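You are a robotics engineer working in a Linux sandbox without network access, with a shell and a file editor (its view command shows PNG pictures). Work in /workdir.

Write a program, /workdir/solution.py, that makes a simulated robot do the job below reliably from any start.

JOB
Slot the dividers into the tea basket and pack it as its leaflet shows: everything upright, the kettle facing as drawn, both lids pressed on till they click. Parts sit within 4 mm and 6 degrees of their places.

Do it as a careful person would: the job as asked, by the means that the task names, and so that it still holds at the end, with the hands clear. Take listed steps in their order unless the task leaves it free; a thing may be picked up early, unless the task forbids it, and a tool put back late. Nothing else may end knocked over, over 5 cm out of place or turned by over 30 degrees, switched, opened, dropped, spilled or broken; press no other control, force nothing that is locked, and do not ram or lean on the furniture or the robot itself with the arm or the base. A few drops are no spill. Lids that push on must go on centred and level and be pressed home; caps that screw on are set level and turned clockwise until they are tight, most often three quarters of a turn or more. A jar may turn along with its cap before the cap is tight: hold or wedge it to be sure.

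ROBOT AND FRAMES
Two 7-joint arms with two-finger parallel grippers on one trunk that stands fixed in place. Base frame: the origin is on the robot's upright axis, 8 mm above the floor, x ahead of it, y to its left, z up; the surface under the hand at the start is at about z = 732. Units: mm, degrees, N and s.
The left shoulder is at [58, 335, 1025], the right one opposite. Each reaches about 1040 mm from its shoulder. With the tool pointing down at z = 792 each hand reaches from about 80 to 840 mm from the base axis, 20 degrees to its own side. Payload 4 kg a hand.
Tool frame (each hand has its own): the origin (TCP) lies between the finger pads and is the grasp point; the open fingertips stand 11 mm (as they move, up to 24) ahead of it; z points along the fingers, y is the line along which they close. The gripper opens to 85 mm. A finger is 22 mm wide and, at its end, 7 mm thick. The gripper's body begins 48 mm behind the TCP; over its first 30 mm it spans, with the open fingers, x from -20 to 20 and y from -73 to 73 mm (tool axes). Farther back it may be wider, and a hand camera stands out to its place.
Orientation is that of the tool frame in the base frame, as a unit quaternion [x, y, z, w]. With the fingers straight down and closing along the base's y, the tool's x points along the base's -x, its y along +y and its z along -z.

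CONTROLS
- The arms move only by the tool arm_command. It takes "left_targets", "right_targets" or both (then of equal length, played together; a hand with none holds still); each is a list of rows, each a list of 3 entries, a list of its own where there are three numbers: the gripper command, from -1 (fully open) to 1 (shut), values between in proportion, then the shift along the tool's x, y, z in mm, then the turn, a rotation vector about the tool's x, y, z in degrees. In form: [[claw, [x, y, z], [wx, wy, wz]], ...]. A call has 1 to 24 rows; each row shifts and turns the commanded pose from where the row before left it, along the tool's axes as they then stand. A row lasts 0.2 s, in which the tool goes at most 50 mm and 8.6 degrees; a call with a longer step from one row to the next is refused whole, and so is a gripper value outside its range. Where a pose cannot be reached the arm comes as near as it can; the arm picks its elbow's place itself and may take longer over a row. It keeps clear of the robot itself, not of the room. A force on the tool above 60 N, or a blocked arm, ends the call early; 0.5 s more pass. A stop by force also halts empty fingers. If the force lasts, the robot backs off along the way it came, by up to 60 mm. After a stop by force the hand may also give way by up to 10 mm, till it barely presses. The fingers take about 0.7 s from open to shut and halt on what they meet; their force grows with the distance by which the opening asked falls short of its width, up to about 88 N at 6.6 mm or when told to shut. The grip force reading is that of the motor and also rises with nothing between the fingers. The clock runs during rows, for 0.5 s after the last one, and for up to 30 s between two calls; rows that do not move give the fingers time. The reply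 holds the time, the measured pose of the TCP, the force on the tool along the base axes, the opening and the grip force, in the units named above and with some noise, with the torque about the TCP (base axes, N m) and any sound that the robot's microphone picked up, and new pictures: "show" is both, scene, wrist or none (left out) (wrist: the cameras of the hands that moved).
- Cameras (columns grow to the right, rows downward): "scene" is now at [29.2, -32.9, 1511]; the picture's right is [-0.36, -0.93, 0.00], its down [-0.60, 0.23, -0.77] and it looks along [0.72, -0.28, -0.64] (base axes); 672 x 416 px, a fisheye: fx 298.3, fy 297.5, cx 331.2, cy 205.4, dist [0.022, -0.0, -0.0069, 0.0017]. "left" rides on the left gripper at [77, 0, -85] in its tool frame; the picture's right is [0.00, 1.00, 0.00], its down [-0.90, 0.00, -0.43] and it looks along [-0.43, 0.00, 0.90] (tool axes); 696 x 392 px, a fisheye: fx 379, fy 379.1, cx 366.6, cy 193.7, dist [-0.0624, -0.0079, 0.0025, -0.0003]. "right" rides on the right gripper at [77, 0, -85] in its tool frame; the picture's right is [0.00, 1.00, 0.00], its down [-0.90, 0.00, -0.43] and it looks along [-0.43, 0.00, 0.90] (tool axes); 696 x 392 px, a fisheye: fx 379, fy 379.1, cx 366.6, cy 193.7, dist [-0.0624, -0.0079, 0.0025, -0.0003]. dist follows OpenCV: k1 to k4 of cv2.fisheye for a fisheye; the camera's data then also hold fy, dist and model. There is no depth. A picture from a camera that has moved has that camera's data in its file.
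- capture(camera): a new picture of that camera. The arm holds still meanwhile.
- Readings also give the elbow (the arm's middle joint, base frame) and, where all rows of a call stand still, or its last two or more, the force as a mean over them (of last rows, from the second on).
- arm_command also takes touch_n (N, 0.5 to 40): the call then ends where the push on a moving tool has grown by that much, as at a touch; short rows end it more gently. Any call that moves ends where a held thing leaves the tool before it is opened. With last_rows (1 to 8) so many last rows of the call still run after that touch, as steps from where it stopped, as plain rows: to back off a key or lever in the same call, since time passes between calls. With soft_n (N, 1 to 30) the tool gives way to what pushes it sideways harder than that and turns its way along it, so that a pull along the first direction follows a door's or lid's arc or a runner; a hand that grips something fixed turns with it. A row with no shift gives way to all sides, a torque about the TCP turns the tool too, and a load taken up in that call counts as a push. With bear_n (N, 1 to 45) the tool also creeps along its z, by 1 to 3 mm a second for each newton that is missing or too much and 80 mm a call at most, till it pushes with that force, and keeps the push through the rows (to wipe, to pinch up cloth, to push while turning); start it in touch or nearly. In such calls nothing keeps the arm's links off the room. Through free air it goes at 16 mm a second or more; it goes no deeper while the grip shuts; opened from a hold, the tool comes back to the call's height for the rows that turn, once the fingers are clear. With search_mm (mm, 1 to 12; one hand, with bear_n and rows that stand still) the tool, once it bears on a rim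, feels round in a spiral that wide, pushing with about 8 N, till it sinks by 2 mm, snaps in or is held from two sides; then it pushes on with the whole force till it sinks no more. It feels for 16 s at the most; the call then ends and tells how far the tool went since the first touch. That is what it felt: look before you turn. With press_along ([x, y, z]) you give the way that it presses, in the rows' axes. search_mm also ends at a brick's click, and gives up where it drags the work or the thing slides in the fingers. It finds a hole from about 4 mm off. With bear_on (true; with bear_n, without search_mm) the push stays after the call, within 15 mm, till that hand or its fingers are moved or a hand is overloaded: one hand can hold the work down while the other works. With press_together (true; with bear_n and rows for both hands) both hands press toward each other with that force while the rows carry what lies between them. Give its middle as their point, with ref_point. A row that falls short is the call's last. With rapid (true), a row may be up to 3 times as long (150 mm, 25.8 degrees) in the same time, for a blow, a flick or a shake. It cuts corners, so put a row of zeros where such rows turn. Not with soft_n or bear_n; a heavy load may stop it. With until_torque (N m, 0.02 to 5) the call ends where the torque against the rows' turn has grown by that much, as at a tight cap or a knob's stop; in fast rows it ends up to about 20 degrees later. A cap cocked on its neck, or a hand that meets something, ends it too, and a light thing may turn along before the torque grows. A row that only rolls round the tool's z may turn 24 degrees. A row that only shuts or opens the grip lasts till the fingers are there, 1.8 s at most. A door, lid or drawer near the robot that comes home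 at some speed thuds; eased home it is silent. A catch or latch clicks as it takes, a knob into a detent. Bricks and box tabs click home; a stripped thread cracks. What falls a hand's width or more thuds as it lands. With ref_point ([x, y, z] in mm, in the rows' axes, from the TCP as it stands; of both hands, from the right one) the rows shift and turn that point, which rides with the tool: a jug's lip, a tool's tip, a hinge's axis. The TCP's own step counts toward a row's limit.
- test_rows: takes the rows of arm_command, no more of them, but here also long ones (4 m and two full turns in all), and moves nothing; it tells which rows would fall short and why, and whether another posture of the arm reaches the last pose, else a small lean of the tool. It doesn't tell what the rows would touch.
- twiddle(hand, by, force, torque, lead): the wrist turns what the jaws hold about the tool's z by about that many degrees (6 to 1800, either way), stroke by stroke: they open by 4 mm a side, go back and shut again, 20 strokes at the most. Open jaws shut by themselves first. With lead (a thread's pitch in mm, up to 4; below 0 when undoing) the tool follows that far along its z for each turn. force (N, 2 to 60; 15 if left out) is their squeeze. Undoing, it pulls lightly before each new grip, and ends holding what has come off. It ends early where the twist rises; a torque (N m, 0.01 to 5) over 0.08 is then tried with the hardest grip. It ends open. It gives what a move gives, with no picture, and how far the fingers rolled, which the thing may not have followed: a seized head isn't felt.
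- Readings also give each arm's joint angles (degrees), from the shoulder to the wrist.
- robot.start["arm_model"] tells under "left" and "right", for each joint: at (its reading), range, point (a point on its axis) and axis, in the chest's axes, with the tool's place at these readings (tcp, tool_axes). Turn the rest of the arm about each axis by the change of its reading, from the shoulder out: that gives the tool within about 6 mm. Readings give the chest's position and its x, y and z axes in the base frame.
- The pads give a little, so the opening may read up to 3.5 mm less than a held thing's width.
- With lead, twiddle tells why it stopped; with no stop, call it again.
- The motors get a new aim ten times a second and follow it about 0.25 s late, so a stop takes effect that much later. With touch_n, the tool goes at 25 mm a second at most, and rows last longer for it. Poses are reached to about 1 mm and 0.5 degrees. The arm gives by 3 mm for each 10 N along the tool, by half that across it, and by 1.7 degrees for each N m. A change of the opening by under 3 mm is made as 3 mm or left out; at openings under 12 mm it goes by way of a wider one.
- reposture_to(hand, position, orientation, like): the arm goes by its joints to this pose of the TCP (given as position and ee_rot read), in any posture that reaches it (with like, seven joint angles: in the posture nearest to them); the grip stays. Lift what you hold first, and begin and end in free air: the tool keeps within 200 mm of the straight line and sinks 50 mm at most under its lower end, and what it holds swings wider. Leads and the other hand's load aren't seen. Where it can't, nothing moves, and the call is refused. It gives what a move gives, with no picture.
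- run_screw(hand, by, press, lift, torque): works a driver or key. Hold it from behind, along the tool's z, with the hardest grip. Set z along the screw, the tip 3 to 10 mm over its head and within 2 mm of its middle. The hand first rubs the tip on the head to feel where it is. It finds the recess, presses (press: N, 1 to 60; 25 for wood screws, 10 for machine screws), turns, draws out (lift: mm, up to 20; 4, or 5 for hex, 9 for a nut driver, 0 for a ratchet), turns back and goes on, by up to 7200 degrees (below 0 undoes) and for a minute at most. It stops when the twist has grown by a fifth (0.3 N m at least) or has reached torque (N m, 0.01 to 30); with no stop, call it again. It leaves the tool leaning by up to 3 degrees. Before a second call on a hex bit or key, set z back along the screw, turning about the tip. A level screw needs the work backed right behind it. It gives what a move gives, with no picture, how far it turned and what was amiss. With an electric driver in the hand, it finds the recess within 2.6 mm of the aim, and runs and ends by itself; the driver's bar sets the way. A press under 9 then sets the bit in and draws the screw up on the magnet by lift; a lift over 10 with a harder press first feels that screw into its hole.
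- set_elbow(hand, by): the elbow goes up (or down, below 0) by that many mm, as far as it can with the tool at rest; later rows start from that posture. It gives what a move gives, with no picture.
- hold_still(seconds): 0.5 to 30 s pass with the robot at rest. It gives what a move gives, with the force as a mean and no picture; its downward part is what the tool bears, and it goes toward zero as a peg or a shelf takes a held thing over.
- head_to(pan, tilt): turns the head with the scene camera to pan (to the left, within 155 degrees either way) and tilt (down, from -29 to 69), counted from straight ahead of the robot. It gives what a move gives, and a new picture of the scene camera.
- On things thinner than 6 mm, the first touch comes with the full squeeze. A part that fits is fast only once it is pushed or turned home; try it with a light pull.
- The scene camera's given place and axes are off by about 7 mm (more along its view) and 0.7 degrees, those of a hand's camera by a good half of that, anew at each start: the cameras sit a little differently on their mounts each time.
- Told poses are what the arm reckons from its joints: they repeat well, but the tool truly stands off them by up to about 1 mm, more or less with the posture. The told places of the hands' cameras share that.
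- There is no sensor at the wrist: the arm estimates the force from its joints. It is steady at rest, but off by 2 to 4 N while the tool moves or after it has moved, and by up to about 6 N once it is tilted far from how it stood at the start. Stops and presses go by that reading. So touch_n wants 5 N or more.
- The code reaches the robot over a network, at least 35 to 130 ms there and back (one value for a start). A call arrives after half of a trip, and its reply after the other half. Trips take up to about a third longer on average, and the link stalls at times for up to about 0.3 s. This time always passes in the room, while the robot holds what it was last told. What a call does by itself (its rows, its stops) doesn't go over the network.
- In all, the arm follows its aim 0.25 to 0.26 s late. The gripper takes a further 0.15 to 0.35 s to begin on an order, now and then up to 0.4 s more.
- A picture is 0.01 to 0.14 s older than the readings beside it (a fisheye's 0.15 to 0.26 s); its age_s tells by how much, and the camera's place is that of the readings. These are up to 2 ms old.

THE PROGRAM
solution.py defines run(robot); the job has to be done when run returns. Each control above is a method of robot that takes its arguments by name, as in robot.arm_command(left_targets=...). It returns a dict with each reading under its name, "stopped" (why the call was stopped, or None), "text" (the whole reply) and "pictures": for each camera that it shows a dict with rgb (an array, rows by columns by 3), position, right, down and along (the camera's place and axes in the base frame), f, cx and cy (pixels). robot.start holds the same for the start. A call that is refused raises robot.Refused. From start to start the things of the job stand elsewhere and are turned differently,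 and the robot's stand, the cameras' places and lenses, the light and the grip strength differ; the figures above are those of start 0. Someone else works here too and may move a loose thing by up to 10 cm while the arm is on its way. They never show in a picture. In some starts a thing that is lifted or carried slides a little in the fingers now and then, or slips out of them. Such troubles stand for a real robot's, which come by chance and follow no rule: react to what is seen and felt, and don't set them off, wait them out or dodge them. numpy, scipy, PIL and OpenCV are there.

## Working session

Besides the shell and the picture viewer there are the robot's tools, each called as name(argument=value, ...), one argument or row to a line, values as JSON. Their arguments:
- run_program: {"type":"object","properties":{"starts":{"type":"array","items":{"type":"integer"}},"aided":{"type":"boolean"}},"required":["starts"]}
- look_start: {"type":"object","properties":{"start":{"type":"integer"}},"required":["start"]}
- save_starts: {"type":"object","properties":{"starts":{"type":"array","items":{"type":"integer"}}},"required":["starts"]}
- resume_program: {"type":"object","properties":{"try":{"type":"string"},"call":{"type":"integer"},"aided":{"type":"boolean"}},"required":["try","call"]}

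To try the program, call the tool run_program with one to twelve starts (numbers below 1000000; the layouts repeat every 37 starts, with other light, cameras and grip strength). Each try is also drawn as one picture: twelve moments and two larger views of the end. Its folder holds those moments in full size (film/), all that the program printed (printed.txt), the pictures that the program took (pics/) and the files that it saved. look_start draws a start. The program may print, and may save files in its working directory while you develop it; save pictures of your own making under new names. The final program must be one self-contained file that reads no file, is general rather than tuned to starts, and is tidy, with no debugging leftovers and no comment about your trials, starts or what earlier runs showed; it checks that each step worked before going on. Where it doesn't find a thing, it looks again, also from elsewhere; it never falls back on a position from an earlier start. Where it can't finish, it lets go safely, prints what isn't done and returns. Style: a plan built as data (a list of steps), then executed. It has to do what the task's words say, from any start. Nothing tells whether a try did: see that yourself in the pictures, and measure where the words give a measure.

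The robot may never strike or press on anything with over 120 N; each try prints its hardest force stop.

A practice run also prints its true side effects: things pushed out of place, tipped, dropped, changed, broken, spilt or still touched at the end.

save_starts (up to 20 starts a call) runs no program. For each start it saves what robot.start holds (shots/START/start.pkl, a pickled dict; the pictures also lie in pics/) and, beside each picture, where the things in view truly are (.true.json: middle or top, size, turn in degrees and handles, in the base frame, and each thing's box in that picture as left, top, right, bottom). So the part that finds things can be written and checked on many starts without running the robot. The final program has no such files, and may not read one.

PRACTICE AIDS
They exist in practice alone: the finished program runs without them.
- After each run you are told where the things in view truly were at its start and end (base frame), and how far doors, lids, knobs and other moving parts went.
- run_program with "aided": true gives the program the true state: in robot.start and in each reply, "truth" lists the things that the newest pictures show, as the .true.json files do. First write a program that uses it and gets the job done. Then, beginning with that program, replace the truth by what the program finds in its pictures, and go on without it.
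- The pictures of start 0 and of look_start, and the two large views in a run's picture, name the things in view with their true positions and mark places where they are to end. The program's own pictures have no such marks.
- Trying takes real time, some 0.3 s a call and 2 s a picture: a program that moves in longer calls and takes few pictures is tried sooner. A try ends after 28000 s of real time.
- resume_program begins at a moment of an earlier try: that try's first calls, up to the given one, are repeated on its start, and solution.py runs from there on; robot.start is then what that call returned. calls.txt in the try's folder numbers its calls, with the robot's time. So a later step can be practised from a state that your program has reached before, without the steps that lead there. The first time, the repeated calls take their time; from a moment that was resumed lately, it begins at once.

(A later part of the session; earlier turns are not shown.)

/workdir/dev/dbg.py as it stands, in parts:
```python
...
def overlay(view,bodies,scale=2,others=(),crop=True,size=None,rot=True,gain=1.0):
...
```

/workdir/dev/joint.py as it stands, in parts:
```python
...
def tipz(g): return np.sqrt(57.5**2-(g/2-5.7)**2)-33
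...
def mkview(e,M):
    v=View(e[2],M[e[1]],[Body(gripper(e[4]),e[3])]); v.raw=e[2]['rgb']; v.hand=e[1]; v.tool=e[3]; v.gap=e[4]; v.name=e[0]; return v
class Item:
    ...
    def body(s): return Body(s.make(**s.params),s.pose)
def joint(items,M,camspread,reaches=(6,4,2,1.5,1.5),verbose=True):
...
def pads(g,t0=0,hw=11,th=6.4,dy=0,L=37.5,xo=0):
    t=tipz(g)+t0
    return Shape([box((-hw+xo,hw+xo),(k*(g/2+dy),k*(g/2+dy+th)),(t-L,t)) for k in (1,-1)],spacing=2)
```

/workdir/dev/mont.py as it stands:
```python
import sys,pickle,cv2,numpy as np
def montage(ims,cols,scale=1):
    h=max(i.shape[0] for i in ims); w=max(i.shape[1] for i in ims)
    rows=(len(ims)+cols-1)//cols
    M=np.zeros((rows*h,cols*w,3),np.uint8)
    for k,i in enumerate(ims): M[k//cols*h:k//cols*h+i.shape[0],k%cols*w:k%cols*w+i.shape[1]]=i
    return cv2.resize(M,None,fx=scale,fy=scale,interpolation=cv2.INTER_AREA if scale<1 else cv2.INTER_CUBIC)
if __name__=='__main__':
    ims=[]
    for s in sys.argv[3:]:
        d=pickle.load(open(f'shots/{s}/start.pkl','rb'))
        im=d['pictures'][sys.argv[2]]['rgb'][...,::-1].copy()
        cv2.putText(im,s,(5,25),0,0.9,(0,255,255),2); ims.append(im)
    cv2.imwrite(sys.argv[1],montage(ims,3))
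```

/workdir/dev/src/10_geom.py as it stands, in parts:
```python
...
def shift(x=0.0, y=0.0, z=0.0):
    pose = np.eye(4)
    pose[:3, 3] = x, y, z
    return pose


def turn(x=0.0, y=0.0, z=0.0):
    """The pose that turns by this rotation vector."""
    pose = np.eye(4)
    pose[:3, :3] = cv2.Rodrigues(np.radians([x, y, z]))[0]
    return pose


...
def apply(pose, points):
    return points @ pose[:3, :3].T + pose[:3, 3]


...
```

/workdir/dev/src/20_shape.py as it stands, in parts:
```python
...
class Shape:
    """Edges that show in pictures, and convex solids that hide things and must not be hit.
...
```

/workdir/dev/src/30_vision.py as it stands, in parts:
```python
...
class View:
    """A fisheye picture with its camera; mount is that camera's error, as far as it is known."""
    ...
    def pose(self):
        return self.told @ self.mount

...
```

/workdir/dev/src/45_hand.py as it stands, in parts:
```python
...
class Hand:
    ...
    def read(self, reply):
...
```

```bash
cd /workdir; cat dev/src/40_arm.py dev/src/45_hand.py; cat dev/x_geo.py
```

```text
# ---------------------------------------------------------------- kinematics

class Arm:
    """One arm's kinematics, for batches of postures."""

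    def __init__(self, model, chest):
        self.zero = np.array(model["at"])
        self.limits = np.array(model["range"])
        self.axes = unit(np.array(model["axis"]) @ chest[:3, :3].T)
        self.points = apply(chest, np.array(model["point"]))
        tool = shift(*model["tcp"])
        tool[:3, :3] = Rotation.from_matrix(np.transpose(model["tool_axes"])).as_matrix()
        self.tool = chest @ tool
        self.cross = np.array([np.cross(np.eye(3), axis) for axis in self.axes])
        tool, points, axes = (a[0] for a in self.forward(np.zeros((1, 7))))
        self.signs = np.sign(axes[np.arange(7), [2, 1, 2, 1, 2, 1, 2]])
        self.upright = tool[:3, :3]
        self.shoulder = points[1]
        self.upper, self.fore, self.hand = np.diff([*points[1::2, 2], tool[2, 3]])

    def forward(self, angles):
        """The tool's pose, and a point and the direction of each joint's axis."""
        change = np.radians(angles - self.zero)[..., None, None]
        turns = np.eye(3) + np.sin(change) * self.cross + (1 - np.cos(change)) * (self.cross @ self.cross)
        pose = np.tile(np.eye(4), (len(angles), 1, 1))
        points, axes = np.empty((2, len(angles), 7, 3))
        for j, (point, axis) in enumerate(zip(self.points, self.axes)):
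            points[:, j] = pose[:, :3, :3] @ point + pose[:, :3, 3]
            axes[:, j] = pose[:, :3, :3] @ axis
            pose[:, :3, :3] = pose[:, :3, :3] @ turns[:, j]
            pose[:, :3, 3] = points[:, j] - pose[:, :3, :3] @ point
        return pose @ self.tool, points, axes

    def approach(self, angles, goal, rounds=2):
        """Postures that reach the goal by the least joint motion, and their misses."""
        for _ in range(rounds):
            tool, points, axes = self.forward(angles)
            error = np.hstack([(goal[:3, 3] - tool[:, :3, 3]) / 500,
                               np.radians(rotation_vector(goal @ inv(tool)))])
            jacobian = np.concatenate([np.cross(axes, tool[:, None, :3, 3] - points) / 500, axes], 2)
            gram = jacobian.transpose(0, 2, 1) @ jacobian + 1e-4 * np.eye(6)
            step = (jacobian @ np.linalg.solve(gram, error[..., None]))[..., 0]
            angles = angles + np.degrees(np.clip(step, -0.5, 0.5))
        return angles, 500 * np.linalg.norm(error, axis=1)

    def postures(self, goal, swivels=(0, -12, 12, -25, 25, -40, 40)):
        """Postures for a pose, with the elbow swung by these angles from its highest place."""
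        reach = goal[:3, 3] - self.hand * goal[:3, 2] - self.shoulder
        length = np.linalg.norm(reach)
        if not abs(self.upper - self.fore) < length < self.upper + self.fore:
            return np.empty((0, 7))
        along = reach / length
        side = unit(np.cross([0, 0, 1], along))
        swivel = np.radians(swivels)[:, None]
        out = np.cos(swivel) * np.cross(along, side) + np.sin(swivel) * side
        ahead = (self.upper ** 2 - self.fore ** 2 + length ** 2) / (2 * length)
        upper = unit(ahead * along + np.sqrt(self.upper ** 2 - ahead ** 2) * out)
        fore = unit(reach - self.upper * upper)
        hinge = np.cross(out, along)
        shoulder = euler(np.stack([np.cross(hinge, upper), hinge, upper], 2))
        elbow = np.degrees(np.arccos(np.sum(upper * fore, 1)))[:, None]
        wrist = euler(np.stack([np.cross(hinge, fore), hinge, fore], 1) @ goal[:3, :3] @ self.upright.T)
        angles = np.hstack([shoulder, elbow, wrist])
        flipped = angles * [1, 1, 1, 1, 1, -1, 1] + [0, 0, 0, 0, 180, 0, 180]
        angles = np.where(np.abs(angles[:, 4:5]) > 100, flipped, angles) * self.signs
        angles, miss = self.approach((angles + 180) % 360 - 180, goal, 5)
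        return angles[miss < 2]

    def slack(self, angles):
        """Degrees that remain before the tightest joint enters its margin."""
        margin = np.array([15, 10, 20, 4, 20, 4, 14])
        room = np.minimum(angles - self.limits[:, 0], self.limits[:, 1] - angles) - margin
        return np.minimum(room.min(-1), angles[..., 3] - 16)


def euler(matrices):
    """Z-Y-Z angles, the middle one positive."""
    m = matrices
    return np.degrees(np.stack([np.arctan2(m[:, 1, 2], m[:, 0, 2]), np.arccos(np.clip(m[:, 2, 2], -1, 1)),
                                np.arctan2(m[:, 2, 1], -m[:, 2, 0])], 1))


# ---------------------------------------------------------------- motion

class Hand:
    """One arm with its gripper and camera: moves it and reads it."""

    def __init__(self, robot, name, room):
        start = robot.start
        chest = shift(*start["chest position"])
        chest[:3, :3] = np.transpose(start["chest axes"])
        self.robot, self.name, self.room = robot, name, room
        self.side = 1 if name == "left" else -1
        self.arm = Arm(start["arm_model"][name], chest)
        self.claw = -1.0
        self.read(start)

    def read(self, reply):
        self.pose = shift(*reply[self.name + "_position"])
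        self.pose[:3, :3] = Rotation.from_quat(reply[self.name + "_ee_rot"]).as_matrix()
        self.angles = np.array(reply[self.name + "_joint angles"])
        self.gap = reply[self.name + "_finger_gap"]
        self.squeeze = reply[self.name + "_finger_force"]
        self.force = np.array(reply[self.name + "_wrist_force"])
        return reply

    def rows(self, rows, **options):
        return self.read(self.robot.arm_command(**{self.name + "_targets": rows}, **options))

    def play(self, path, rest=0, **options):
        """Go through closely spaced poses; returns why the arm stopped early, if it did."""
        steps = inv(np.array([self.pose, *path[:-1]])) @ np.array(path)
        rows = [[self.claw, step[:3, 3].tolist(), rotation_vector(step).tolist()] for step in steps]
        rows += [[self.claw, [0, 0, 0], [0, 0, 0]]] * rest
        for first in range(0, len(rows), 24):
            stopped = self.rows(rows[first:first + 24], **options)["stopped"]
            if stopped:
                return stopped
        return None

    def rest(self):
        self.rows([[self.claw, [0, 0, 0], [0, 0, 0]]])

    def set_gap(self, gap):
        self.claw = float(np.clip(1 - gap / 42.5, -1, 1))
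        self.rest()

    def margin(self, angles):
        """Above zero where a posture keeps off the joints' ends, the room and the other arm."""
        return np.minimum(self.arm.slack(angles), self.room.arm_room(self, angles) / 4)

    def trace(self, angles, path):
        """How each posture would follow the path: all postures on the way, and how far it gets."""
        track, going = [], np.ones(len(angles), bool)
        reached = np.zeros(len(angles), int)
        least = np.minimum(self.margin(angles), 1) - 1
        for pose in path:
            moved, miss = self.arm.approach(angles, pose, 3)
            going &= (miss < 3) & (np.abs(moved - angles).max(1) < 28) & (self.margin(moved) >= least)
            if not going.any():
                break
            reached += going
            angles = moved
            track.append(angles)
        return track, reached

    def legs(self, angles, pose, path):
        """Split a path into legs, each begun in a posture that can follow it; None if there is none."""
        legs = []
        while len(path):
            others = self.arm.postures(pose)
            others = others[(np.abs(others - angles).max(1) < 100) & (self.margin(others) > 0)]
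            starts = np.vstack([angles, others])
            track, reached = self.trace(starts, path)
            best = int(np.argmax(reached))
            count = reached[best]
            if count == 0 or len(legs) > 3:
                return None
            legs.append((starts[best] if best else None, path[:count]))
            angles, pose, path = track[count - 1][best], path[count - 1], path[count:]
        return legs

    def swing_elbow(self, angles):
        quaternion = Rotation.from_matrix(self.pose[:3, :3]).as_quat()
        self.read(self.robot.reposture_to(hand=self.name, position=self.pose[:3, 3].tolist(),
                                          orientation=quaternion.tolist(), like=angles.tolist()))

    def travel(self, goal):
        for spin in (0, 1, -1):
            legs = self.legs(self.angles, self.pose, between(self.pose, goal, 45, 8, spin))
            if legs:
                break
        else:
            raise Trouble("no way")
        for posture, path in legs:
            if posture is not None:
                self.swing_elbow(posture)
            stopped = self.play(path)
            if stopped:
                raise Trouble(stopped)


import pickle
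class Stub:
    def arm_room(self,hand,q): return hand.arm.forward(q)[1][:,3,1]+460
def run(robot):
    H={h:Hand(robot,h,Stub()) for h in ('left','right')}
    log=[]
    CAM=shift(77,0,-85)@turn(y=-25.46)
    def go(h,T,name=None):
        try:
            if min(H[h].pose[2,3],T[2,3])<930:
                H[h].travel(at_height(H[h].pose,max(930,H[h].pose[2,3]))); H[h].travel(at_height(T,max(930,T[2,3])))
            H[h].travel(T); H[h].rest(); return True
        except Exception as e: print('no',name,e); return False
    def snap(h,name):
        p=robot.capture(camera=h)['pictures'][h]
        log.append((name,h,p,H[h].pose,H[h].gap)); cv2.imwrite(name+'.png',p['rgb'][::-1,::-1,::-1])
    def look(h,t,d,yaw,pitch,name):
        T=shift(*t)@turn(z=yaw)@turn(y=180-pitch)@shift(z=-d)@inv(CAM)
        if go(h,T,name): snap(h,name)
    go('left',shift(300,400,1050)@turn(z=60)@turn(y=180))
    go('right',shift(500,-150,1020)@turn(y=180))
    look('right',[835,-235,800],215,0,58,'leafB')
    look('right',[835,-200,790],260,-15,58,'leafC')
    go('right',shift(500,-100,1020)@turn(y=180))
    for i,(t,d,yaw,pitch) in enumerate([([550,13,790],260,0,20),([550,-30,790],240,-90,25),([550,13,790],250,-180,25),([560,13,790],260,-45,45),([500,-50,790],200,-180,40),([550,-90,790],190,-90,30),([620,-30,790],190,0,30)]):
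        look('right',t,d,yaw,pitch,'b%d'%i)
    look('right',[550,13,760],215,-20,25,'f85')
    for c in (60,40,20,0):
        H['right'].set_gap(c); H['right'].rest(); snap('right','f%g'%c)
    H['right'].set_gap(85)
    for j,(yaw,pitch) in enumerate([(0,45),(-90,50),(-170,30)]):
        for nm,t in dict(cup=[525,-227,790],glass=[625,-265,800],tub=[449,-237,790],plid=[392,-391,770],tis=[389,-153,800]).items():
            look('right',t,250 if pitch>40 else 230,yaw,pitch,nm+str(j))
    go('right',shift(450,-100,1000)@turn(z=0)@turn(y=180))
    go('left',shift(400,300,1050)@turn(z=-20)@turn(y=180))
    for j,(yaw,c) in enumerate([(0,85),(-90,85),(-90,20)]):
        H['right'].set_gap(c)
        go('right',shift(450,-100,1000)@turn(z=yaw)@turn(y=180))
        if j==0: look('left',[450,-100,1060],330,-65,85,'hand%d'%j)
        else: snap('left','hand%d'%j)
        log.append(('rightpose',H['right'].pose,H['right'].gap))
    go('left',shift(400,300,1050)@turn(z=-20)@turn(y=180))
    go('right',shift(300,-350,1050)@turn(z=-30)@turn(y=180))
    for j,(t,d,yaw,pitch) in enumerate([([560,256,830],260,0,20),([560,256,820],270,30,60),([560,256,830],260,90,60),([560,256,830],250,180,30),([560,256,820],260,270,45)]):
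        look('left',t,d,yaw,pitch,'k%d'%j)
    for j,(t,d,yaw,pitch) in enumerate([([515,390,790],240,270,50),([515,390,790],240,180,25),([515,390,790],240,90,35),([515,390,790],240,0,25),([365,247,770],230,0,55),([365,247,770],230,90,60),([365,247,770],210,180,25)]):
        look('left',t,d,yaw,pitch,'d%d'%j)
    pickle.dump(log,open('log.pkl','wb'))
```

```bash
cd /workdir; cat dev/dbg.py dev/joint.py dev/t_cal.py dev/m.py
```

```text
import pickle,time,glob,sys,os,json
def load_src(*pre):
    return ''.join(open(f).read() for f in sorted(glob.glob('/workdir/dev/src/*.py')) if not pre or os.path.basename(f)[:2] in pre)
sys.path.insert(0,'/workdir/dev')
from mont import montage
import numpy as np,cv2
np.set_printoptions(linewidth=200,suppress=True,precision=2)
def overlay(view,bodies,scale=2,others=(),crop=True,size=None,rot=True,gain=1.0):
    im=view.raw[...,::-1].copy() if hasattr(view,'raw') else view.rgb[...,::-1].astype(np.uint8)
    P=[view.edges_of(b,[o for o in others if o is not b])[1] for b in bodies]
    A=np.vstack(P)
    if crop and len(A):
        c=(A.min(0)+A.max(0))/2; r=(A.max(0)-A.min(0)).max()/2+12
        size=size or 400; scale=size/(2*r); o=c-r; W=H=size
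    else: o=np.zeros(2); W,H=int(im.shape[1]*scale),int(im.shape[0]*scale)
    M=np.array([[scale,0,-o[0]*scale],[0,scale,-o[1]*scale]])
    out=cv2.convertScaleAbs(cv2.warpAffine(im,M,(W,H),flags=cv2.INTER_CUBIC),alpha=gain)
    for k,p in enumerate(P):
        for u in (p-o)*scale: cv2.circle(out,(int(u[0]*8),int(u[1]*8)),7,[(0,0,255),(0,255,0),(0,255,255),(255,0,255)][k%4],-1,cv2.LINE_AA,3)
    return out[::-1,::-1].copy() if rot else out
# dev: joint fit of shapes (params), poses and camera mounts
from dbg import *
exec(load_src('00','10','20','30'))
def tipz(g): return np.sqrt(57.5**2-(g/2-5.7)**2)-33
def gripper(g):
    t=tipz(g); h=g/2; s=[]
    for k in (1,-1):
        s+= [np.concatenate([box((-11,11),(k*h,k*(h+15)),(t-38,t-20)),box((-11,11),(k*h,k*(h+7)),(t-1,t))[1:]]), box((-19,19),(k*(h+2),k*(h+33)),(t-75,t-36))]
    s.append(box((-20,20),(-50,50),(-100,-48)))
    return Shape(s,spacing=50)
def mkview(e,M):
    v=View(e[2],M[e[1]],[Body(gripper(e[4]),e[3])]); v.raw=e[2]['rgb']; v.hand=e[1]; v.tool=e[3]; v.gap=e[4]; v.name=e[0]; return v
class Item:
    def __init__(s,make,params,pose,views,spread,pspread,others=(),inhand=False):
        s.make,s.params,s.pose,s.views,s.spread,s.pspread,s.others=make,params,pose,views,np.array(spread,float),pspread,others
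    def body(s): return Body(s.make(**s.params),s.pose)
def joint(items,M,camspread,reaches=(6,4,2,1.5,1.5),verbose=True):
    cols=[];pcol={}
    for it in items:
        it.c0=len(cols); cols+=list(np.maximum(it.spread,1e-6))
        for k,sp in it.pspread.items():
            if (id(it.params),k) not in pcol: pcol[id(it.params),k]=len(cols); cols.append(sp)
    cc={}
    for h in M: cc[h]=len(cols); cols+=list(np.maximum(camspread,1e-6))
    spread=np.array(cols); known=np.zeros(len(cols))
    for reach in reaches:
        C=[]
        for it in items:
            b=it.body(); D={}
            for k in it.pspread:
                for e in (1e-4,-1e-4):
                    s2=it.make(**{**it.params,k:it.params[k]+e})
                    if len(s2.points)==len(b.shape.points): D[k]=(s2.points-b.shape.points)@b.pose[:3,:3].T/e; break
            from scipy.spatial import cKDTree
            tree=cKDTree(apply(b.pose,b.shape.points))
            for v in it.views:
                c=gather(b,v,reach,it.others)
                if c is None: continue
                idx=tree.query(v.edges_of(b,it.others)[0])[1]
                J=np.zeros((len(c.weights),len(cols))); J[:,it.c0:it.c0+6]=c.jacobian[:,:6]; J[:,cc[v.hand]:cc[v.hand]+6]=c.jacobian[:,6:]
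                for k in D: J[:,pcol[id(it.params),k]]=np.sum(c.jacobian[:,:3]*D[k][idx],1)
                C.append(c._replace(jacobian=J))
        C=joined(C); ch=solve(C,spread,reach,1,known); known+=ch
        done=set()
        for it in items:
            it.pose=nudged(it.pose,ch[it.c0:it.c0+6],middle(it.body()))
            for k in it.pspread:
                if (id(it.params),k) not in done: it.params[k]+=ch[pcol[id(it.params),k]]; done.add((id(it.params),k))
        for h in M: M[h][:]=M[h]@shift(*ch[cc[h]:cc[h]+3])@turn(*ch[cc[h]+3:cc[h]+6])
    m,mi,w=agreement(C,ch[None],0.3)
    if verbose:
        print('score',m[0]@C.weights/C.weights.sum(),'rms px',np.sqrt(np.average(mi[0]**2,weights=m[0]*C.weights)))
        for it in items: print(it.pose[:3,3],'yaw %.2f tilt %.2f'%(heading(it.pose),tilt(it.pose)),{k:round(float(it.params[k]),2) for k in it.pspread})
        for h in M: print(h,M[h][:3,3],rotation_vector(M[h]))
def basket(hx=140,hy=100,r=12,H=56,w=2.5,bx=140,by=100,hz=50,ho=164.5,hy0=58,hy1=45,hr=3.5,hz0=48):
    wall=np.array([rounded(bx,by,r,0),rounded(hx,hy,r,H)])
    hs=[tube([[s*hx,-hy0,hz0],[s*(ho-2),-hy1-1,hz],[s*ho,-hy1+5,hz],[s*ho,hy1-5,hz],[s*(ho-2),hy1+1,hz],[s*hx,hy0,hz0]],hr,[0,0,1]) for s in (1,-1)]
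    sol=[box((s*(hx-w),s*hx),(-hy+4,hy-4),(0,H)) for s in (1,-1)]+[box((-hx+4,hx-4),(s*(hy-w),s*hy),(0,H)) for s in (1,-1)]+[box((-hx+4,hx-4),(-hy+4,hy-4),(0,3))]
    return Shape([wall]+hs,sol,tint=(-.2,-.8,1))
def pads(g,t0=0,hw=11,th=6.4,dy=0,L=37.5,xo=0):
    t=tipz(g)+t0
    return Shape([box((-hw+xo,hw+xo),(k*(g/2+dy),k*(g/2+dy+th)),(t-L,t)) for k in (1,-1)],spacing=2)
from joint import *
L={e[0]:e for e in pickle.load(open('/workdir/runs/008_start7/log.pkl','rb'))}
M={'right':np.eye(4),'left':np.eye(4)}
V={n:mkview(e,M) for n,e in L.items() if n!='rightpose'}
P=dict(hx=140.1,hy=100.1,r=12.1,H=56,w=2.5,bx=140.1,by=100.1,hz=50,ho=164.5,hy0=58,hy1=45,hr=3.5,hz0=48)
S=basket(**P)
for n in V:
    print(n,[round(fit(Body(S,T@turn(z=-90)),[V[n]],[4,4,3,0,0,.5])[1],2) for T in (shift(550,13,750.4),shift(503,20,750.4))],end='; ')
A=Item(basket,P,shift(550,13,750.4)@turn(z=-90),[V[n] for n in ('b0','b1','b2','b3','b4','b5')],[3,3,3,0,0,1],{})
print()
joint([A],M,[4,4,4,.5,.5,.5],(10,8,5,3))
A.pspread={k:2 for k in P if k not in 'Hw'}
joint([A],M,[4,4,4,.5,.5,.5])
import sys,cv2,numpy as np
sys.path.insert(0,'/workdir/dev')
from mont import montage
# m.py out cols scale rot files...
out,cols,scale,rot=sys.argv[1],int(sys.argv[2]),float(sys.argv[3]),int(sys.argv[4])
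ims=[]
for f in sys.argv[5:]:
    im=cv2.imread(f)
    if rot: im=im[::-1,::-1].copy()
    cv2.putText(im,f.split('/')[-1][:-4],(5,18),0,0.6,(0,255,255),1); ims.append(im)
cv2.imwrite(out,montage(ims,cols,scale))
```

View /workdir/start0/pics/000_scene.png

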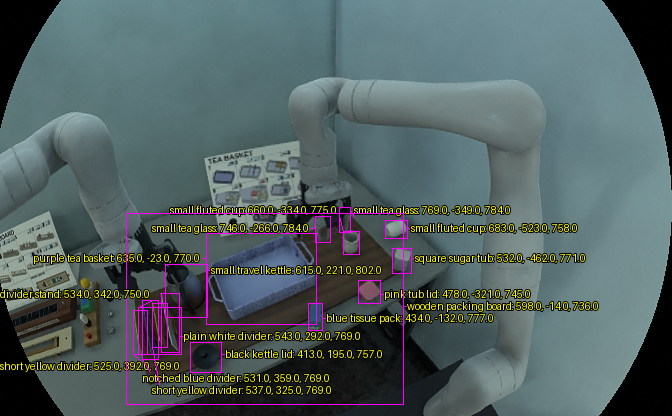

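```bash
cd /workdir; ls runs/008_start7 runs/004_start7; python dev/m.py v/a.png 2 1.0 0 runs/008_start7/b0.png runs/008_start7/b2.png runs/008_start7/b3.png runs/008_start7/b4.png runs/008_start7/b5.png runs/008_start7/f85.png
```

```text
runs/004_start7:
bask0.png
bask1.png
bask2.png
bask3.png
calls.txt
cup.png
div0.png
div1.png
film
film.png
glass.png
kettle0.png
kettle1.png
klid.png
leaf0.png
leaf_0.png
leaf_1.png
leaf_2.png
leaf_3.png
leaf_4.png
leaf_5.png
log.pkl
pics
printed.txt
solution.py
tissue.png
tub.png
tublid.png

runs/008_start7:
b0.png
b1.png
b2.png
b3.png
b4.png
b5.png
b6.png
calls.txt
cup0.png
cup1.png
cup2.png
d0.png
d1.png
d2.png
d3.png
d5.png
d6.png
f0.png
f20.png
f40.png
f60.png
f85.png
film
film.png
glass0.png
glass1.png
glass2.png
hand0.png
hand1.png
hand2.png
k0.png
k1.png
k2.png
k3.png
k4.png
leafB.png
leafC.png
log.pkl
pics
plid1.png
plid2.png
printed.txt
solution.py
tis0.png
tis1.png
tis2.png
tub0.png
tub1.png
tub2.png
```

View /workdir/v/a.png

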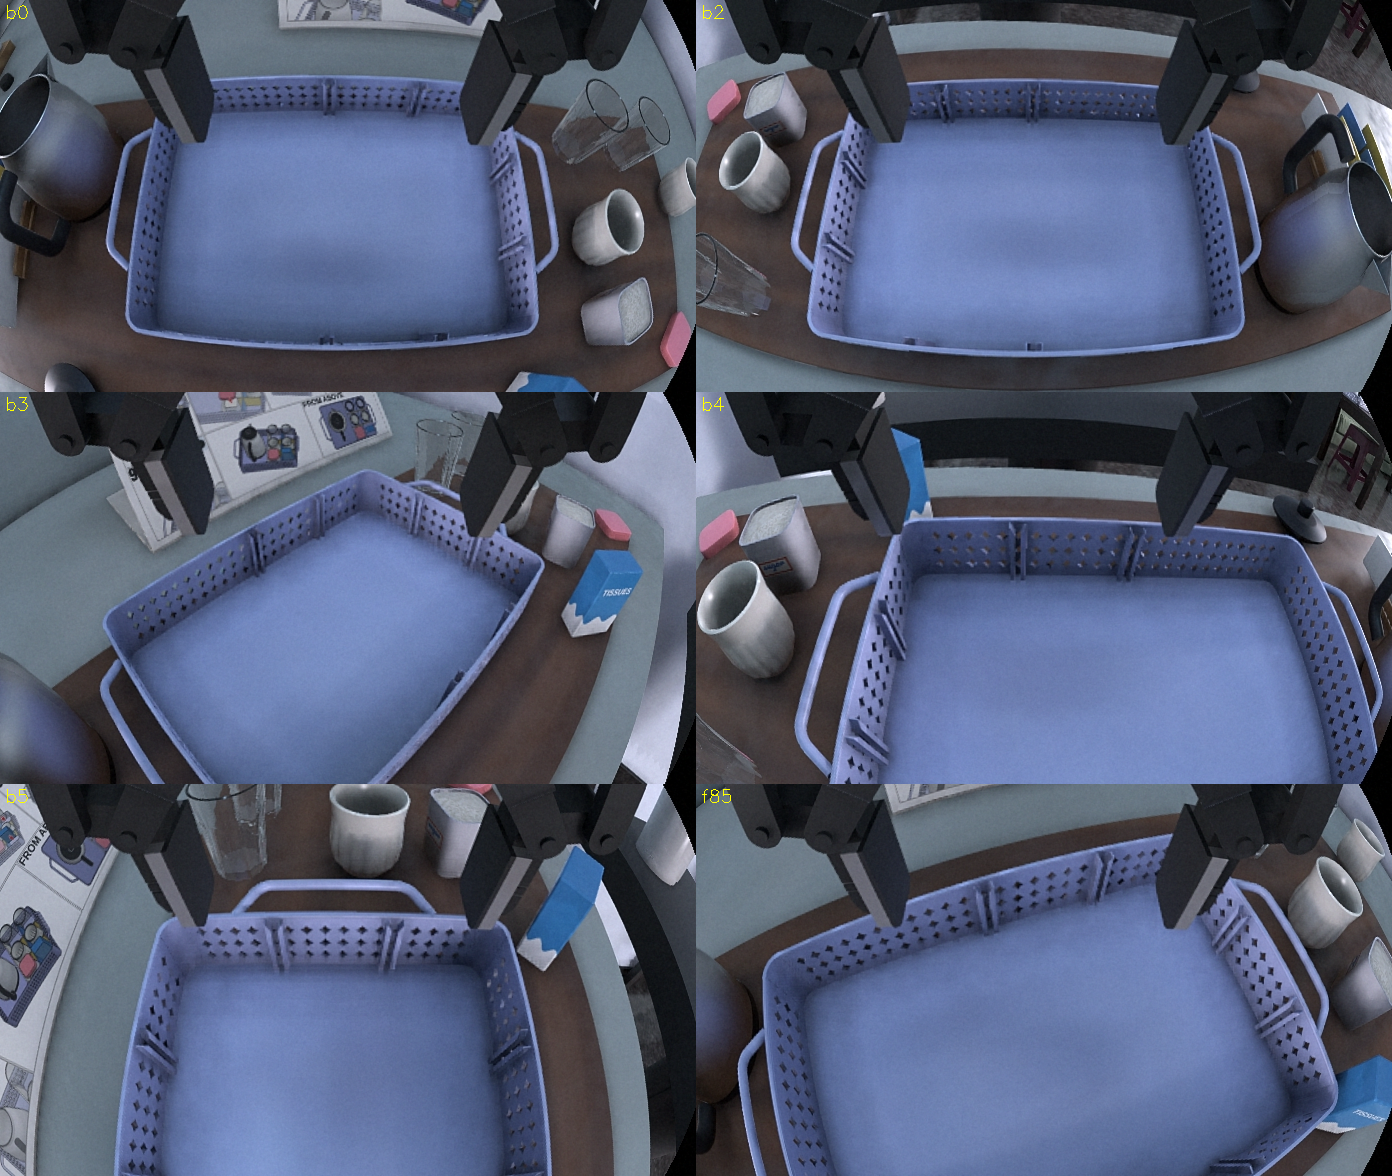

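```bash
cd /workdir; python - <<'E'
import re
s=open('dev/joint.py').read()
old=s[s.index("            b=it.body(); D={}"):s.index("            for v in it.views:")]
new='''            from scipy.spatial import cKDTree
            b=it.body(); D={}
            for k in it.pspread:
                e=1e-3; s2=it.make(**{**it.params,k:it.params[k]+e})
                F=lambda s:np.hstack([s.points,s.ways*0.01*np.sign(s.ways@[1,.7,.3])[:,None]])
                d,j=cKDTree(F(s2)).query(F(b.shape))
                D[k]=np.where(d[:,None]<0.03,(s2.points[j]-b.shape.points)/e,0)@b.pose[:3,:3].T
            tree=cKDTree(apply(b.pose,b.shape.points))
'''
s=s.replace(old,new)
open('dev/joint.py','w').write(s)
E
cat > dev/t_cal.py <<'E'
from joint import *
L={e[0]:e for e in pickle.load(open('/workdir/runs/008_start7/log.pkl','rb'))}
M={'right':np.eye(4),'left':np.eye(4)}
V={n:mkview(e,M) for n,e in L.items() if n!='rightpose'}
P=dict(hx=140.1,hy=100.1,r=12.1,H=56,w=2.5,bx=140.1,by=100.1,hz=50,ho=164.5,hy0=58,hy1=45,hr=3.5,hz0=48)
A=Item(basket,P,shift(550,13,750.4)@turn(z=-90),[V[n] for n in ('b0','b1','b2','b3','b4','b5','b6')],[3,3,3,0,0,1],{})
joint([A],M,[4,4,4,.5,.5,.5],(10,8,5,3))
A.pspread={k:2 for k in P if k not in 'Hw'}
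joint([A],M,[4,4,4,.5,.5,.5])
joint([A],M,[4,4,4,.5,.5,.5])
ims=[overlay(V[n],[A.body()],crop=False,scale=1.4) for n in ('b0','b3','b4','b5')]
cv2.imwrite('/workdir/v/a.png',montage(ims,2,1))
E
cd dev; python t_cal.py
```

```text
score 0.4664379617949954 rms px 0.6901932725888286
[550.22  10.73 743.36] yaw -90.57 tilt 0.00 {}
right [2.07 3.03 4.21] [0.13 0.29 0.33]
left [0. 0. 0.] [0. 0. 0.]
score 0.8044208331095342 rms px 0.30242638855480036
[550.25  12.48 747.03] yaw -90.07 tilt 0.00 {'hx': 142.88, 'hy': 99.85, 'r': 12.41, 'bx': 140.34, 'by': 99.6, 'hz': 56.02, 'ho': 163.65, 'hy0': 56.56, 'hy1': 41.63, 'hr': 3.03, 'hz0': 52.05}
right [ 3.63  5.78 -0.33] [ 0.28  0.16 -0.34]
left [0. 0. 0.] [0. 0. 0.]
score 0.8043890795524101 rms px 0.3031734736820818
[550.26  12.48 747.06] yaw -90.06 tilt 0.00 {'hx': 142.89, 'hy': 99.85, 'r': 12.45, 'bx': 140.61, 'by': 99.58, 'hz': 56.04, 'ho': 163.64, 'hy0': 56.43, 'hy1': 41.61, 'hr': 3.03, 'hz0': 52.23}
right [ 3.65  5.82 -0.35] [ 0.28  0.16 -0.34]
left [0. 0. 0.] [0. 0. 0.]
```

View /workdir/v/a.png

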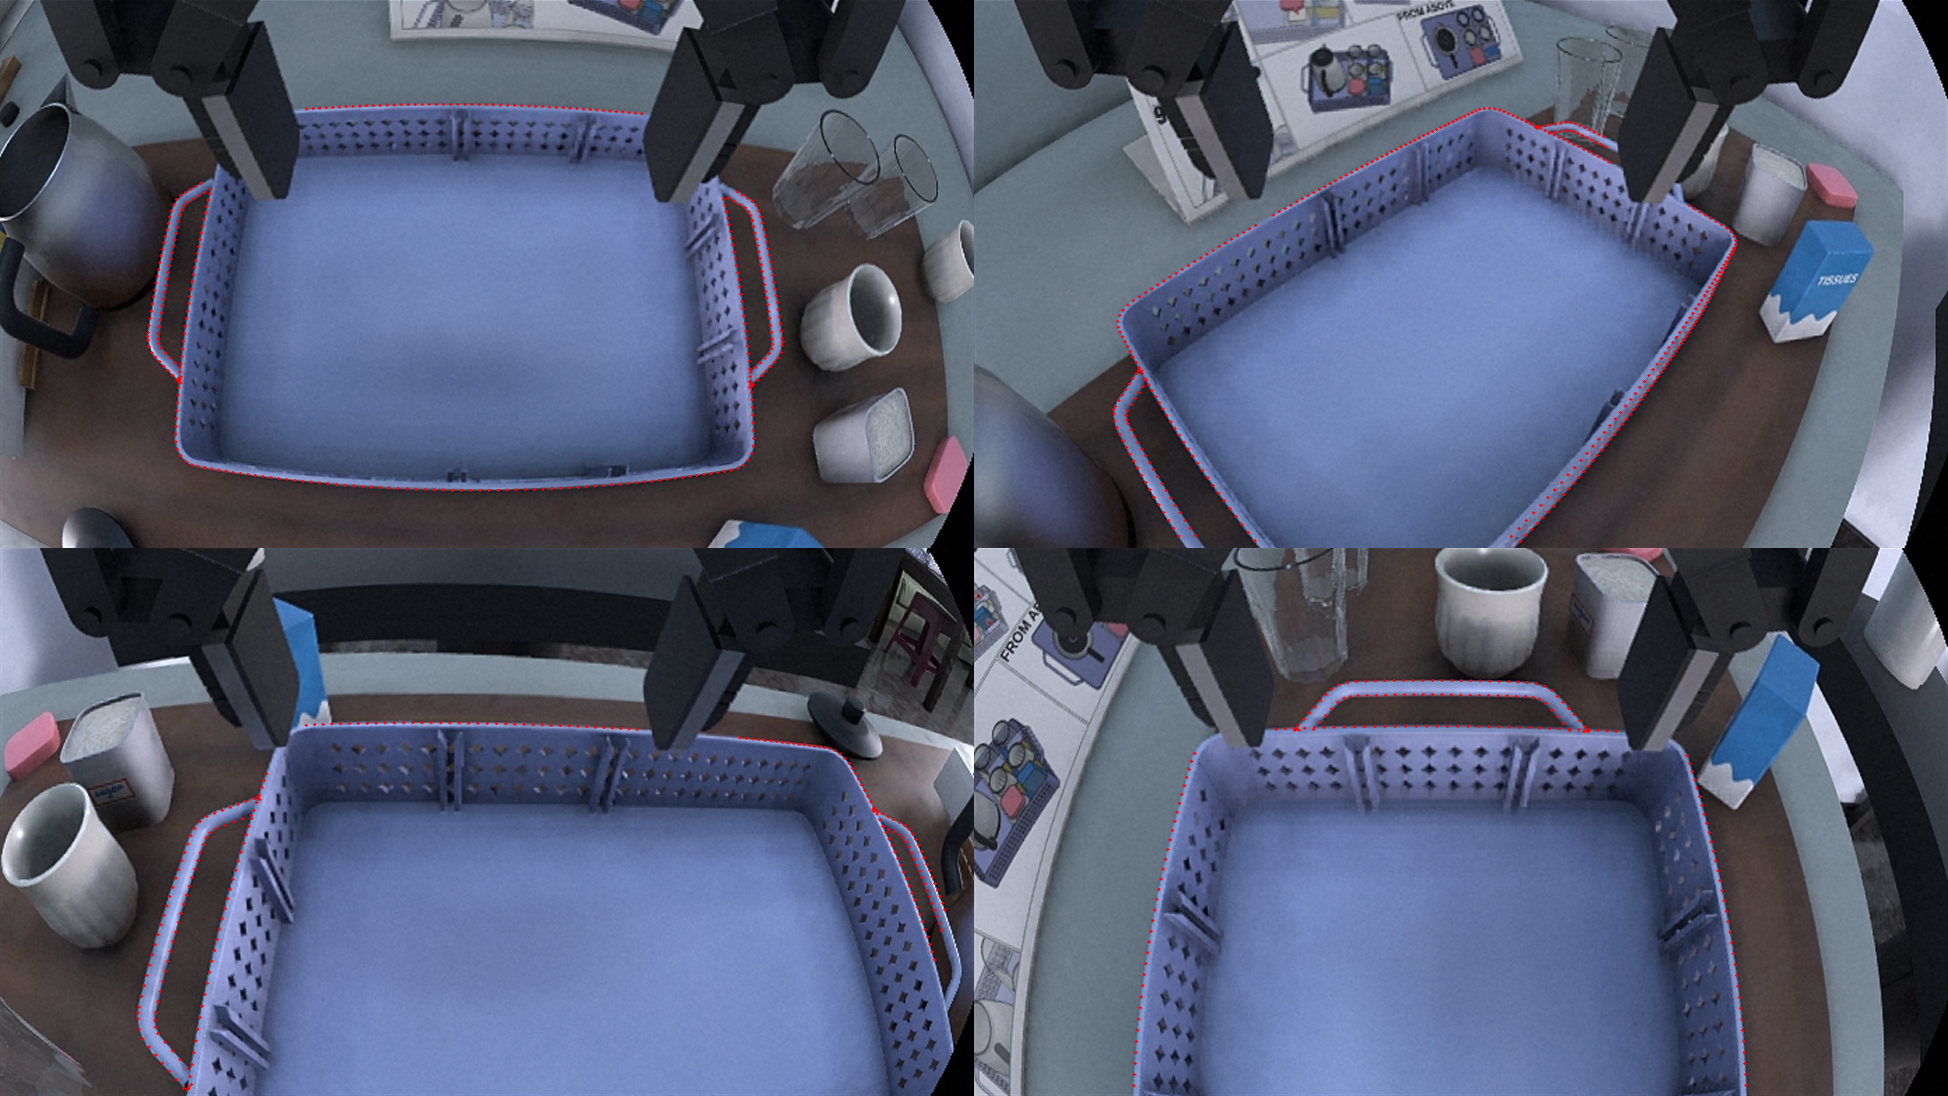

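```bash
cd /workdir/dev; cat > t_cal.py <<'E'
from joint import *
L={e[0]:e for e in pickle.load(open('/workdir/runs/008_start7/log.pkl','rb'))}
M={'right':np.eye(4),'left':np.eye(4)}
M['right'][:]=shift(3.65,5.82,-.35)@turn(.28,.16,-.34)
V={n:mkview(e,M) for n,e in L.items() if n!='rightpose'}
P=dict(hx=143.0,hy=100.0,r=12.4,H=53,w=3,bx=143,by=100,hz=53,ho=163.7,hy0=56.4,hy1=41.6,hr=3.0,hz0=49.2)
A=Item(basket,P,shift(550.26,12.5,750.1)@turn(z=-90),[V[n] for n in ('b0','b1','b2','b3','b4','b5','b6')],[3,3,3,0,0,1],{})
B=Item(basket,P,shift(503,20,750.1)@turn(z=-90),[V[n] for n in ('f85','f60','f40','f20','f0')],[3,3,3,0,0,1],{})
B.pose=fit(B.body(),B.views,[5,5,1,0,0,5])[0].pose
joint([A,B],M,[4,4,4,.5,.5,.5],(3,2,1.5))
PP=dict(t0=0,hw=11,th=6.4,dy=0,L=37.5,xo=0)
F=[]
for n in ('f85','f60','f40','f20','f0'):
    v=View(L[n][2],M['right']); v.raw=L[n][2]['rgb']; v.hand='right'
    it=Item(lambda g=L[n][4],**k:pads(g,**k),dict(PP),L[n][3],[v],[0]*6,dict(t0=1,hw=1,th=1,dy=1,xo=1)); F.append(it)
    print(n,L[n][4])
joint(F,M,[0]*6,(3,2,1.5,1))
cv2.imwrite('/workdir/v/a.png',montage([overlay(f.views[0],[f.body()],size=600,gain=2) for f in F],3,1))
pickle.dump((M,A.pose,B.pose),open('cal7.pkl','wb'))
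E
python t_cal.py
```

```text
score 0.8170434446080446 rms px 0.30297196787299685
[550.23  12.49 749.8 ] yaw -90.07 tilt 0.00 {}
[503.13  18.84 749.88] yaw -89.51 tilt 0.00 {}
right [ 3.64  5.48 -0.37] [ 0.24  0.15 -0.33]
left [0. 0. 0.] [0. 0. 0.]
f85 85.2
f60 60.4
f40 40.4
f20 20.4
f0 0.0
score 0.49538426614192865 rms px 0.4122367026184892
[536.7  18.9 870. ] yaw 160.08 tilt 179.38 {'t0': -0.69, 'hw': 12.12, 'th': 5.03, 'dy': 0.35, 'xo': -0.11}
[536.7  18.9 870.1] yaw 160.08 tilt 179.38 {'t0': -0.3, 'hw': 12.62, 'th': 4.92, 'dy': 0.24, 'xo': 0.13}
[536.7  18.9 870.1] yaw 160.08 tilt 179.38 {'t0': -0.79, 'hw': 11.0, 'th': 6.62, 'dy': 0.07, 'xo': -0.95}
[536.7  18.9 870.1] yaw 160.08 tilt 179.38 {'t0': -0.65, 'hw': 10.89, 'th': 6.66, 'dy': 0.03, 'xo': -0.96}
[536.7  18.9 870.1] yaw 160.08 tilt 179.38 {'t0': -0.39, 'hw': 10.97, 'th': 6.37, 'dy': -0.65, 'xo': -1.29}
right [ 3.64  5.48 -0.37] [ 0.24  0.15 -0.33]
left [0. 0. 0.] [0. 0. 0.]
```

View /workdir/v/a.png

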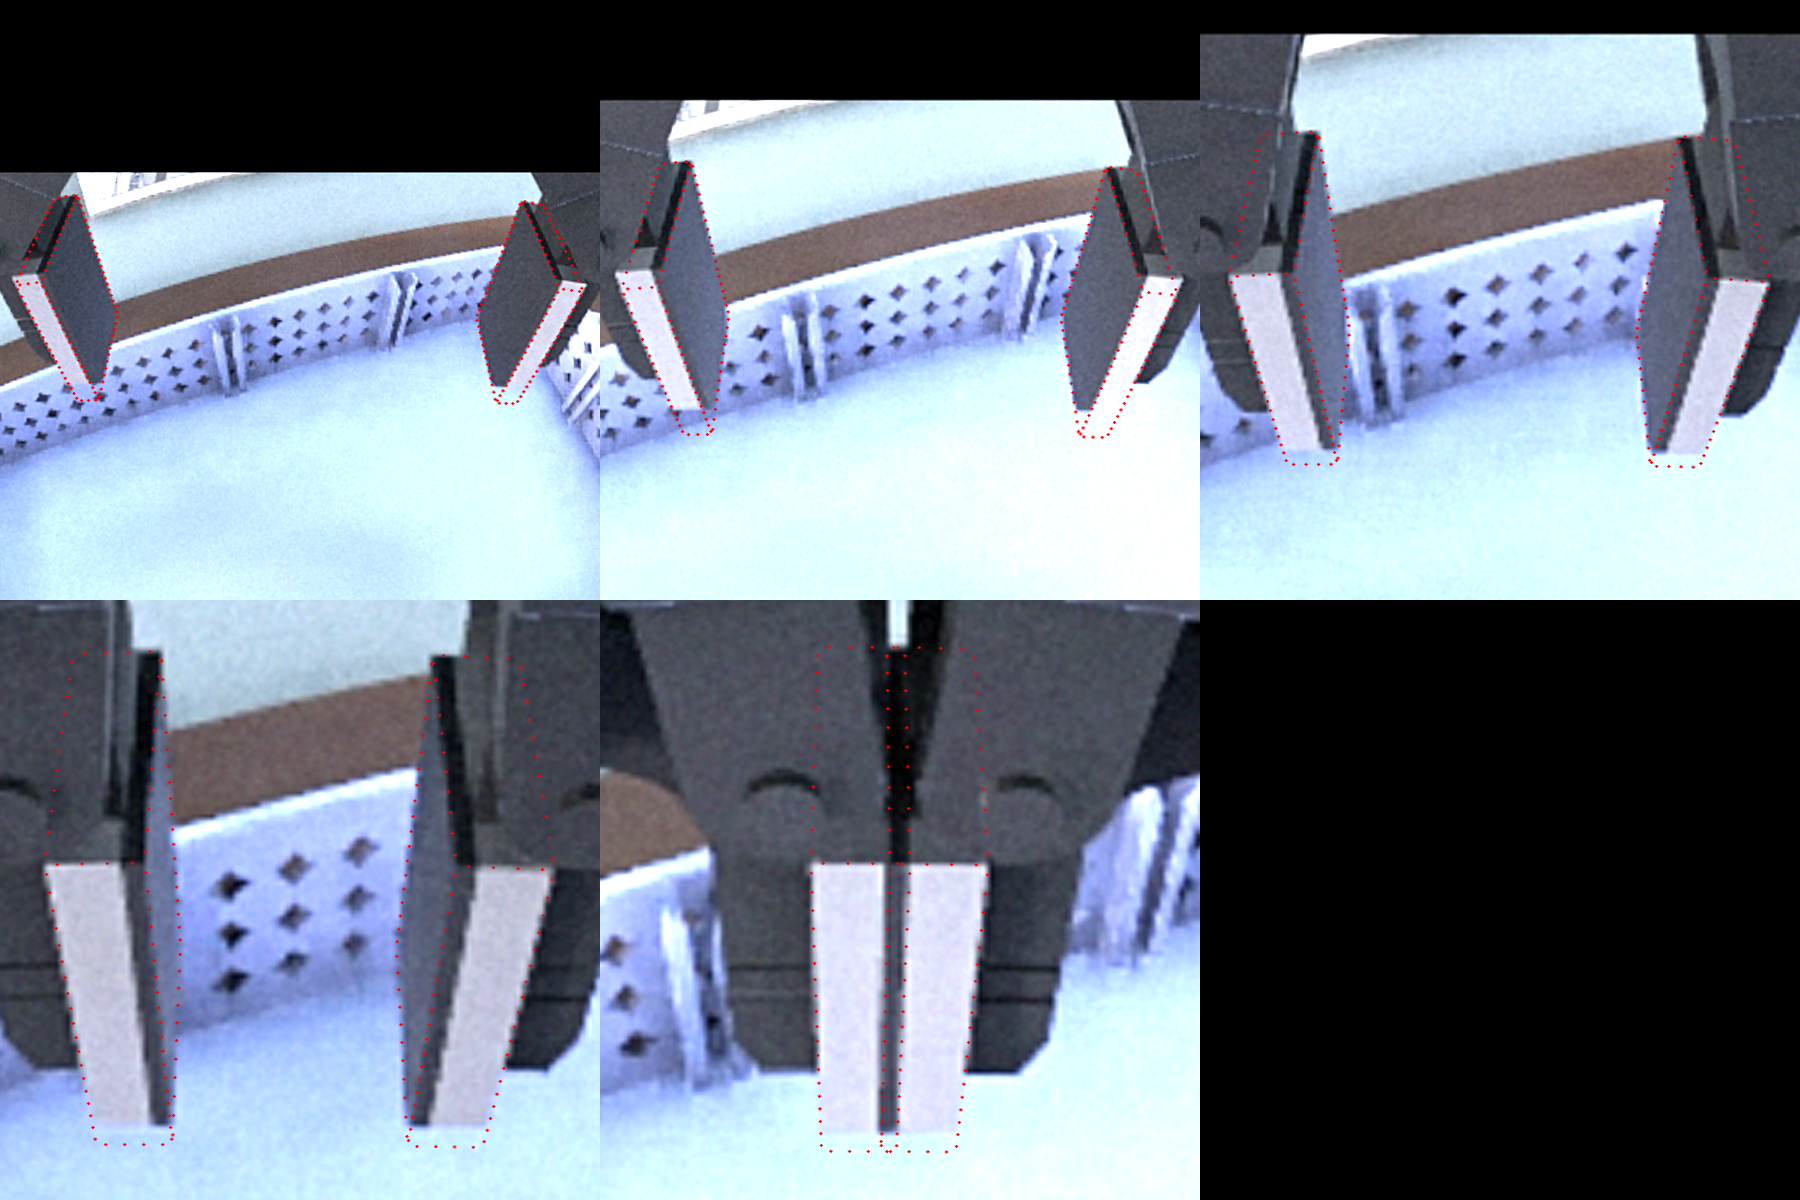

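```bash
cd /workdir/dev; cat >> joint.py <<'E'
def pads(g,t0=0,hw=11,th=6.4,dy=0,L=37.5,rb=1.2):
    t=tipz(g)+t0
    return Shape([box((-hw,hw),(k*(g/2+dy+a),k*(g/2+dy+b)),(t-L,t)) for k in (1,-1) for a,b in ((0,rb),(rb,th))],spacing=2)
E
cat > t_cal2.py <<'E'
from joint import *
L={e[0]:e for e in pickle.load(open('/workdir/runs/008_start7/log.pkl','rb'))}
M,Ap,Bp=pickle.load(open('cal7.pkl','rb'))
V={n:mkview(e,M) for n,e in L.items() if n!='rightpose'}
P=dict(hx=143.0,hy=100.0,r=12.4,H=53,w=3,bx=143,by=100,hz=53,ho=163.7,hy0=56.4,hy1=41.6,hr=3.0,hz0=49.2)
A=Item(basket,P,Ap,[V[n] for n in ('b0','b1','b2','b3','b4','b5','b6')],[3,3,3,0,0,1],{})
B=Item(basket,P,Bp,[V[n] for n in ('f85','f60','f40','f20','f0')],[3,3,3,0,0,1],{})
PP=dict(t0=-2.5,hw=11,th=6.6,dy=0,L=35,rb=1.3)
F=[]
for n in ('f85','f60','f40','f20'):
    v=View(L[n][2],M['right']); v.raw=L[n][2]['rgb']; v.hand='right'
    it=Item(lambda g=L[n][4],**k:pads(g,**k),PP,L[n][3],[v],[0]*6,dict(t0=2,th=1,dy=1,L=2,rb=.3)); F.append(it)
joint([A,B]+F,M,[4,4,4,.5,.5,.5],(3,2,1.5,1,1))
cv2.imwrite('/workdir/v/a.png',montage([overlay(f.views[0],[f.body()],size=700,gain=2) for f in F],2,1))
E
python t_cal2.py
```

```text
score 0.757779450340326 rms px 0.3158657866829168
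[550.22  12.5  749.62] yaw -90.06 tilt 0.00 {}
[503.04  18.86 749.7 ] yaw -89.51 tilt 0.00 {}
[536.7  18.9 870. ] yaw 160.08 tilt 179.38 {'t0': -1.55, 'th': 6.49, 'dy': -0.13, 'L': 37.19, 'rb': 1.47}
[536.7  18.9 870.1] yaw 160.08 tilt 179.38 {'t0': -1.55, 'th': 6.49, 'dy': -0.13, 'L': 37.19, 'rb': 1.47}
[536.7  18.9 870.1] yaw 160.08 tilt 179.38 {'t0': -1.55, 'th': 6.49, 'dy': -0.13, 'L': 37.19, 'rb': 1.47}
[536.7  18.9 870.1] yaw 160.08 tilt 179.38 {'t0': -1.55, 'th': 6.49, 'dy': -0.13, 'L': 37.19, 'rb': 1.47}
right [ 3.57  5.07 -0.31] [ 0.17  0.17 -0.33]
left [0. 0. 0.] [0. 0. 0.]
```

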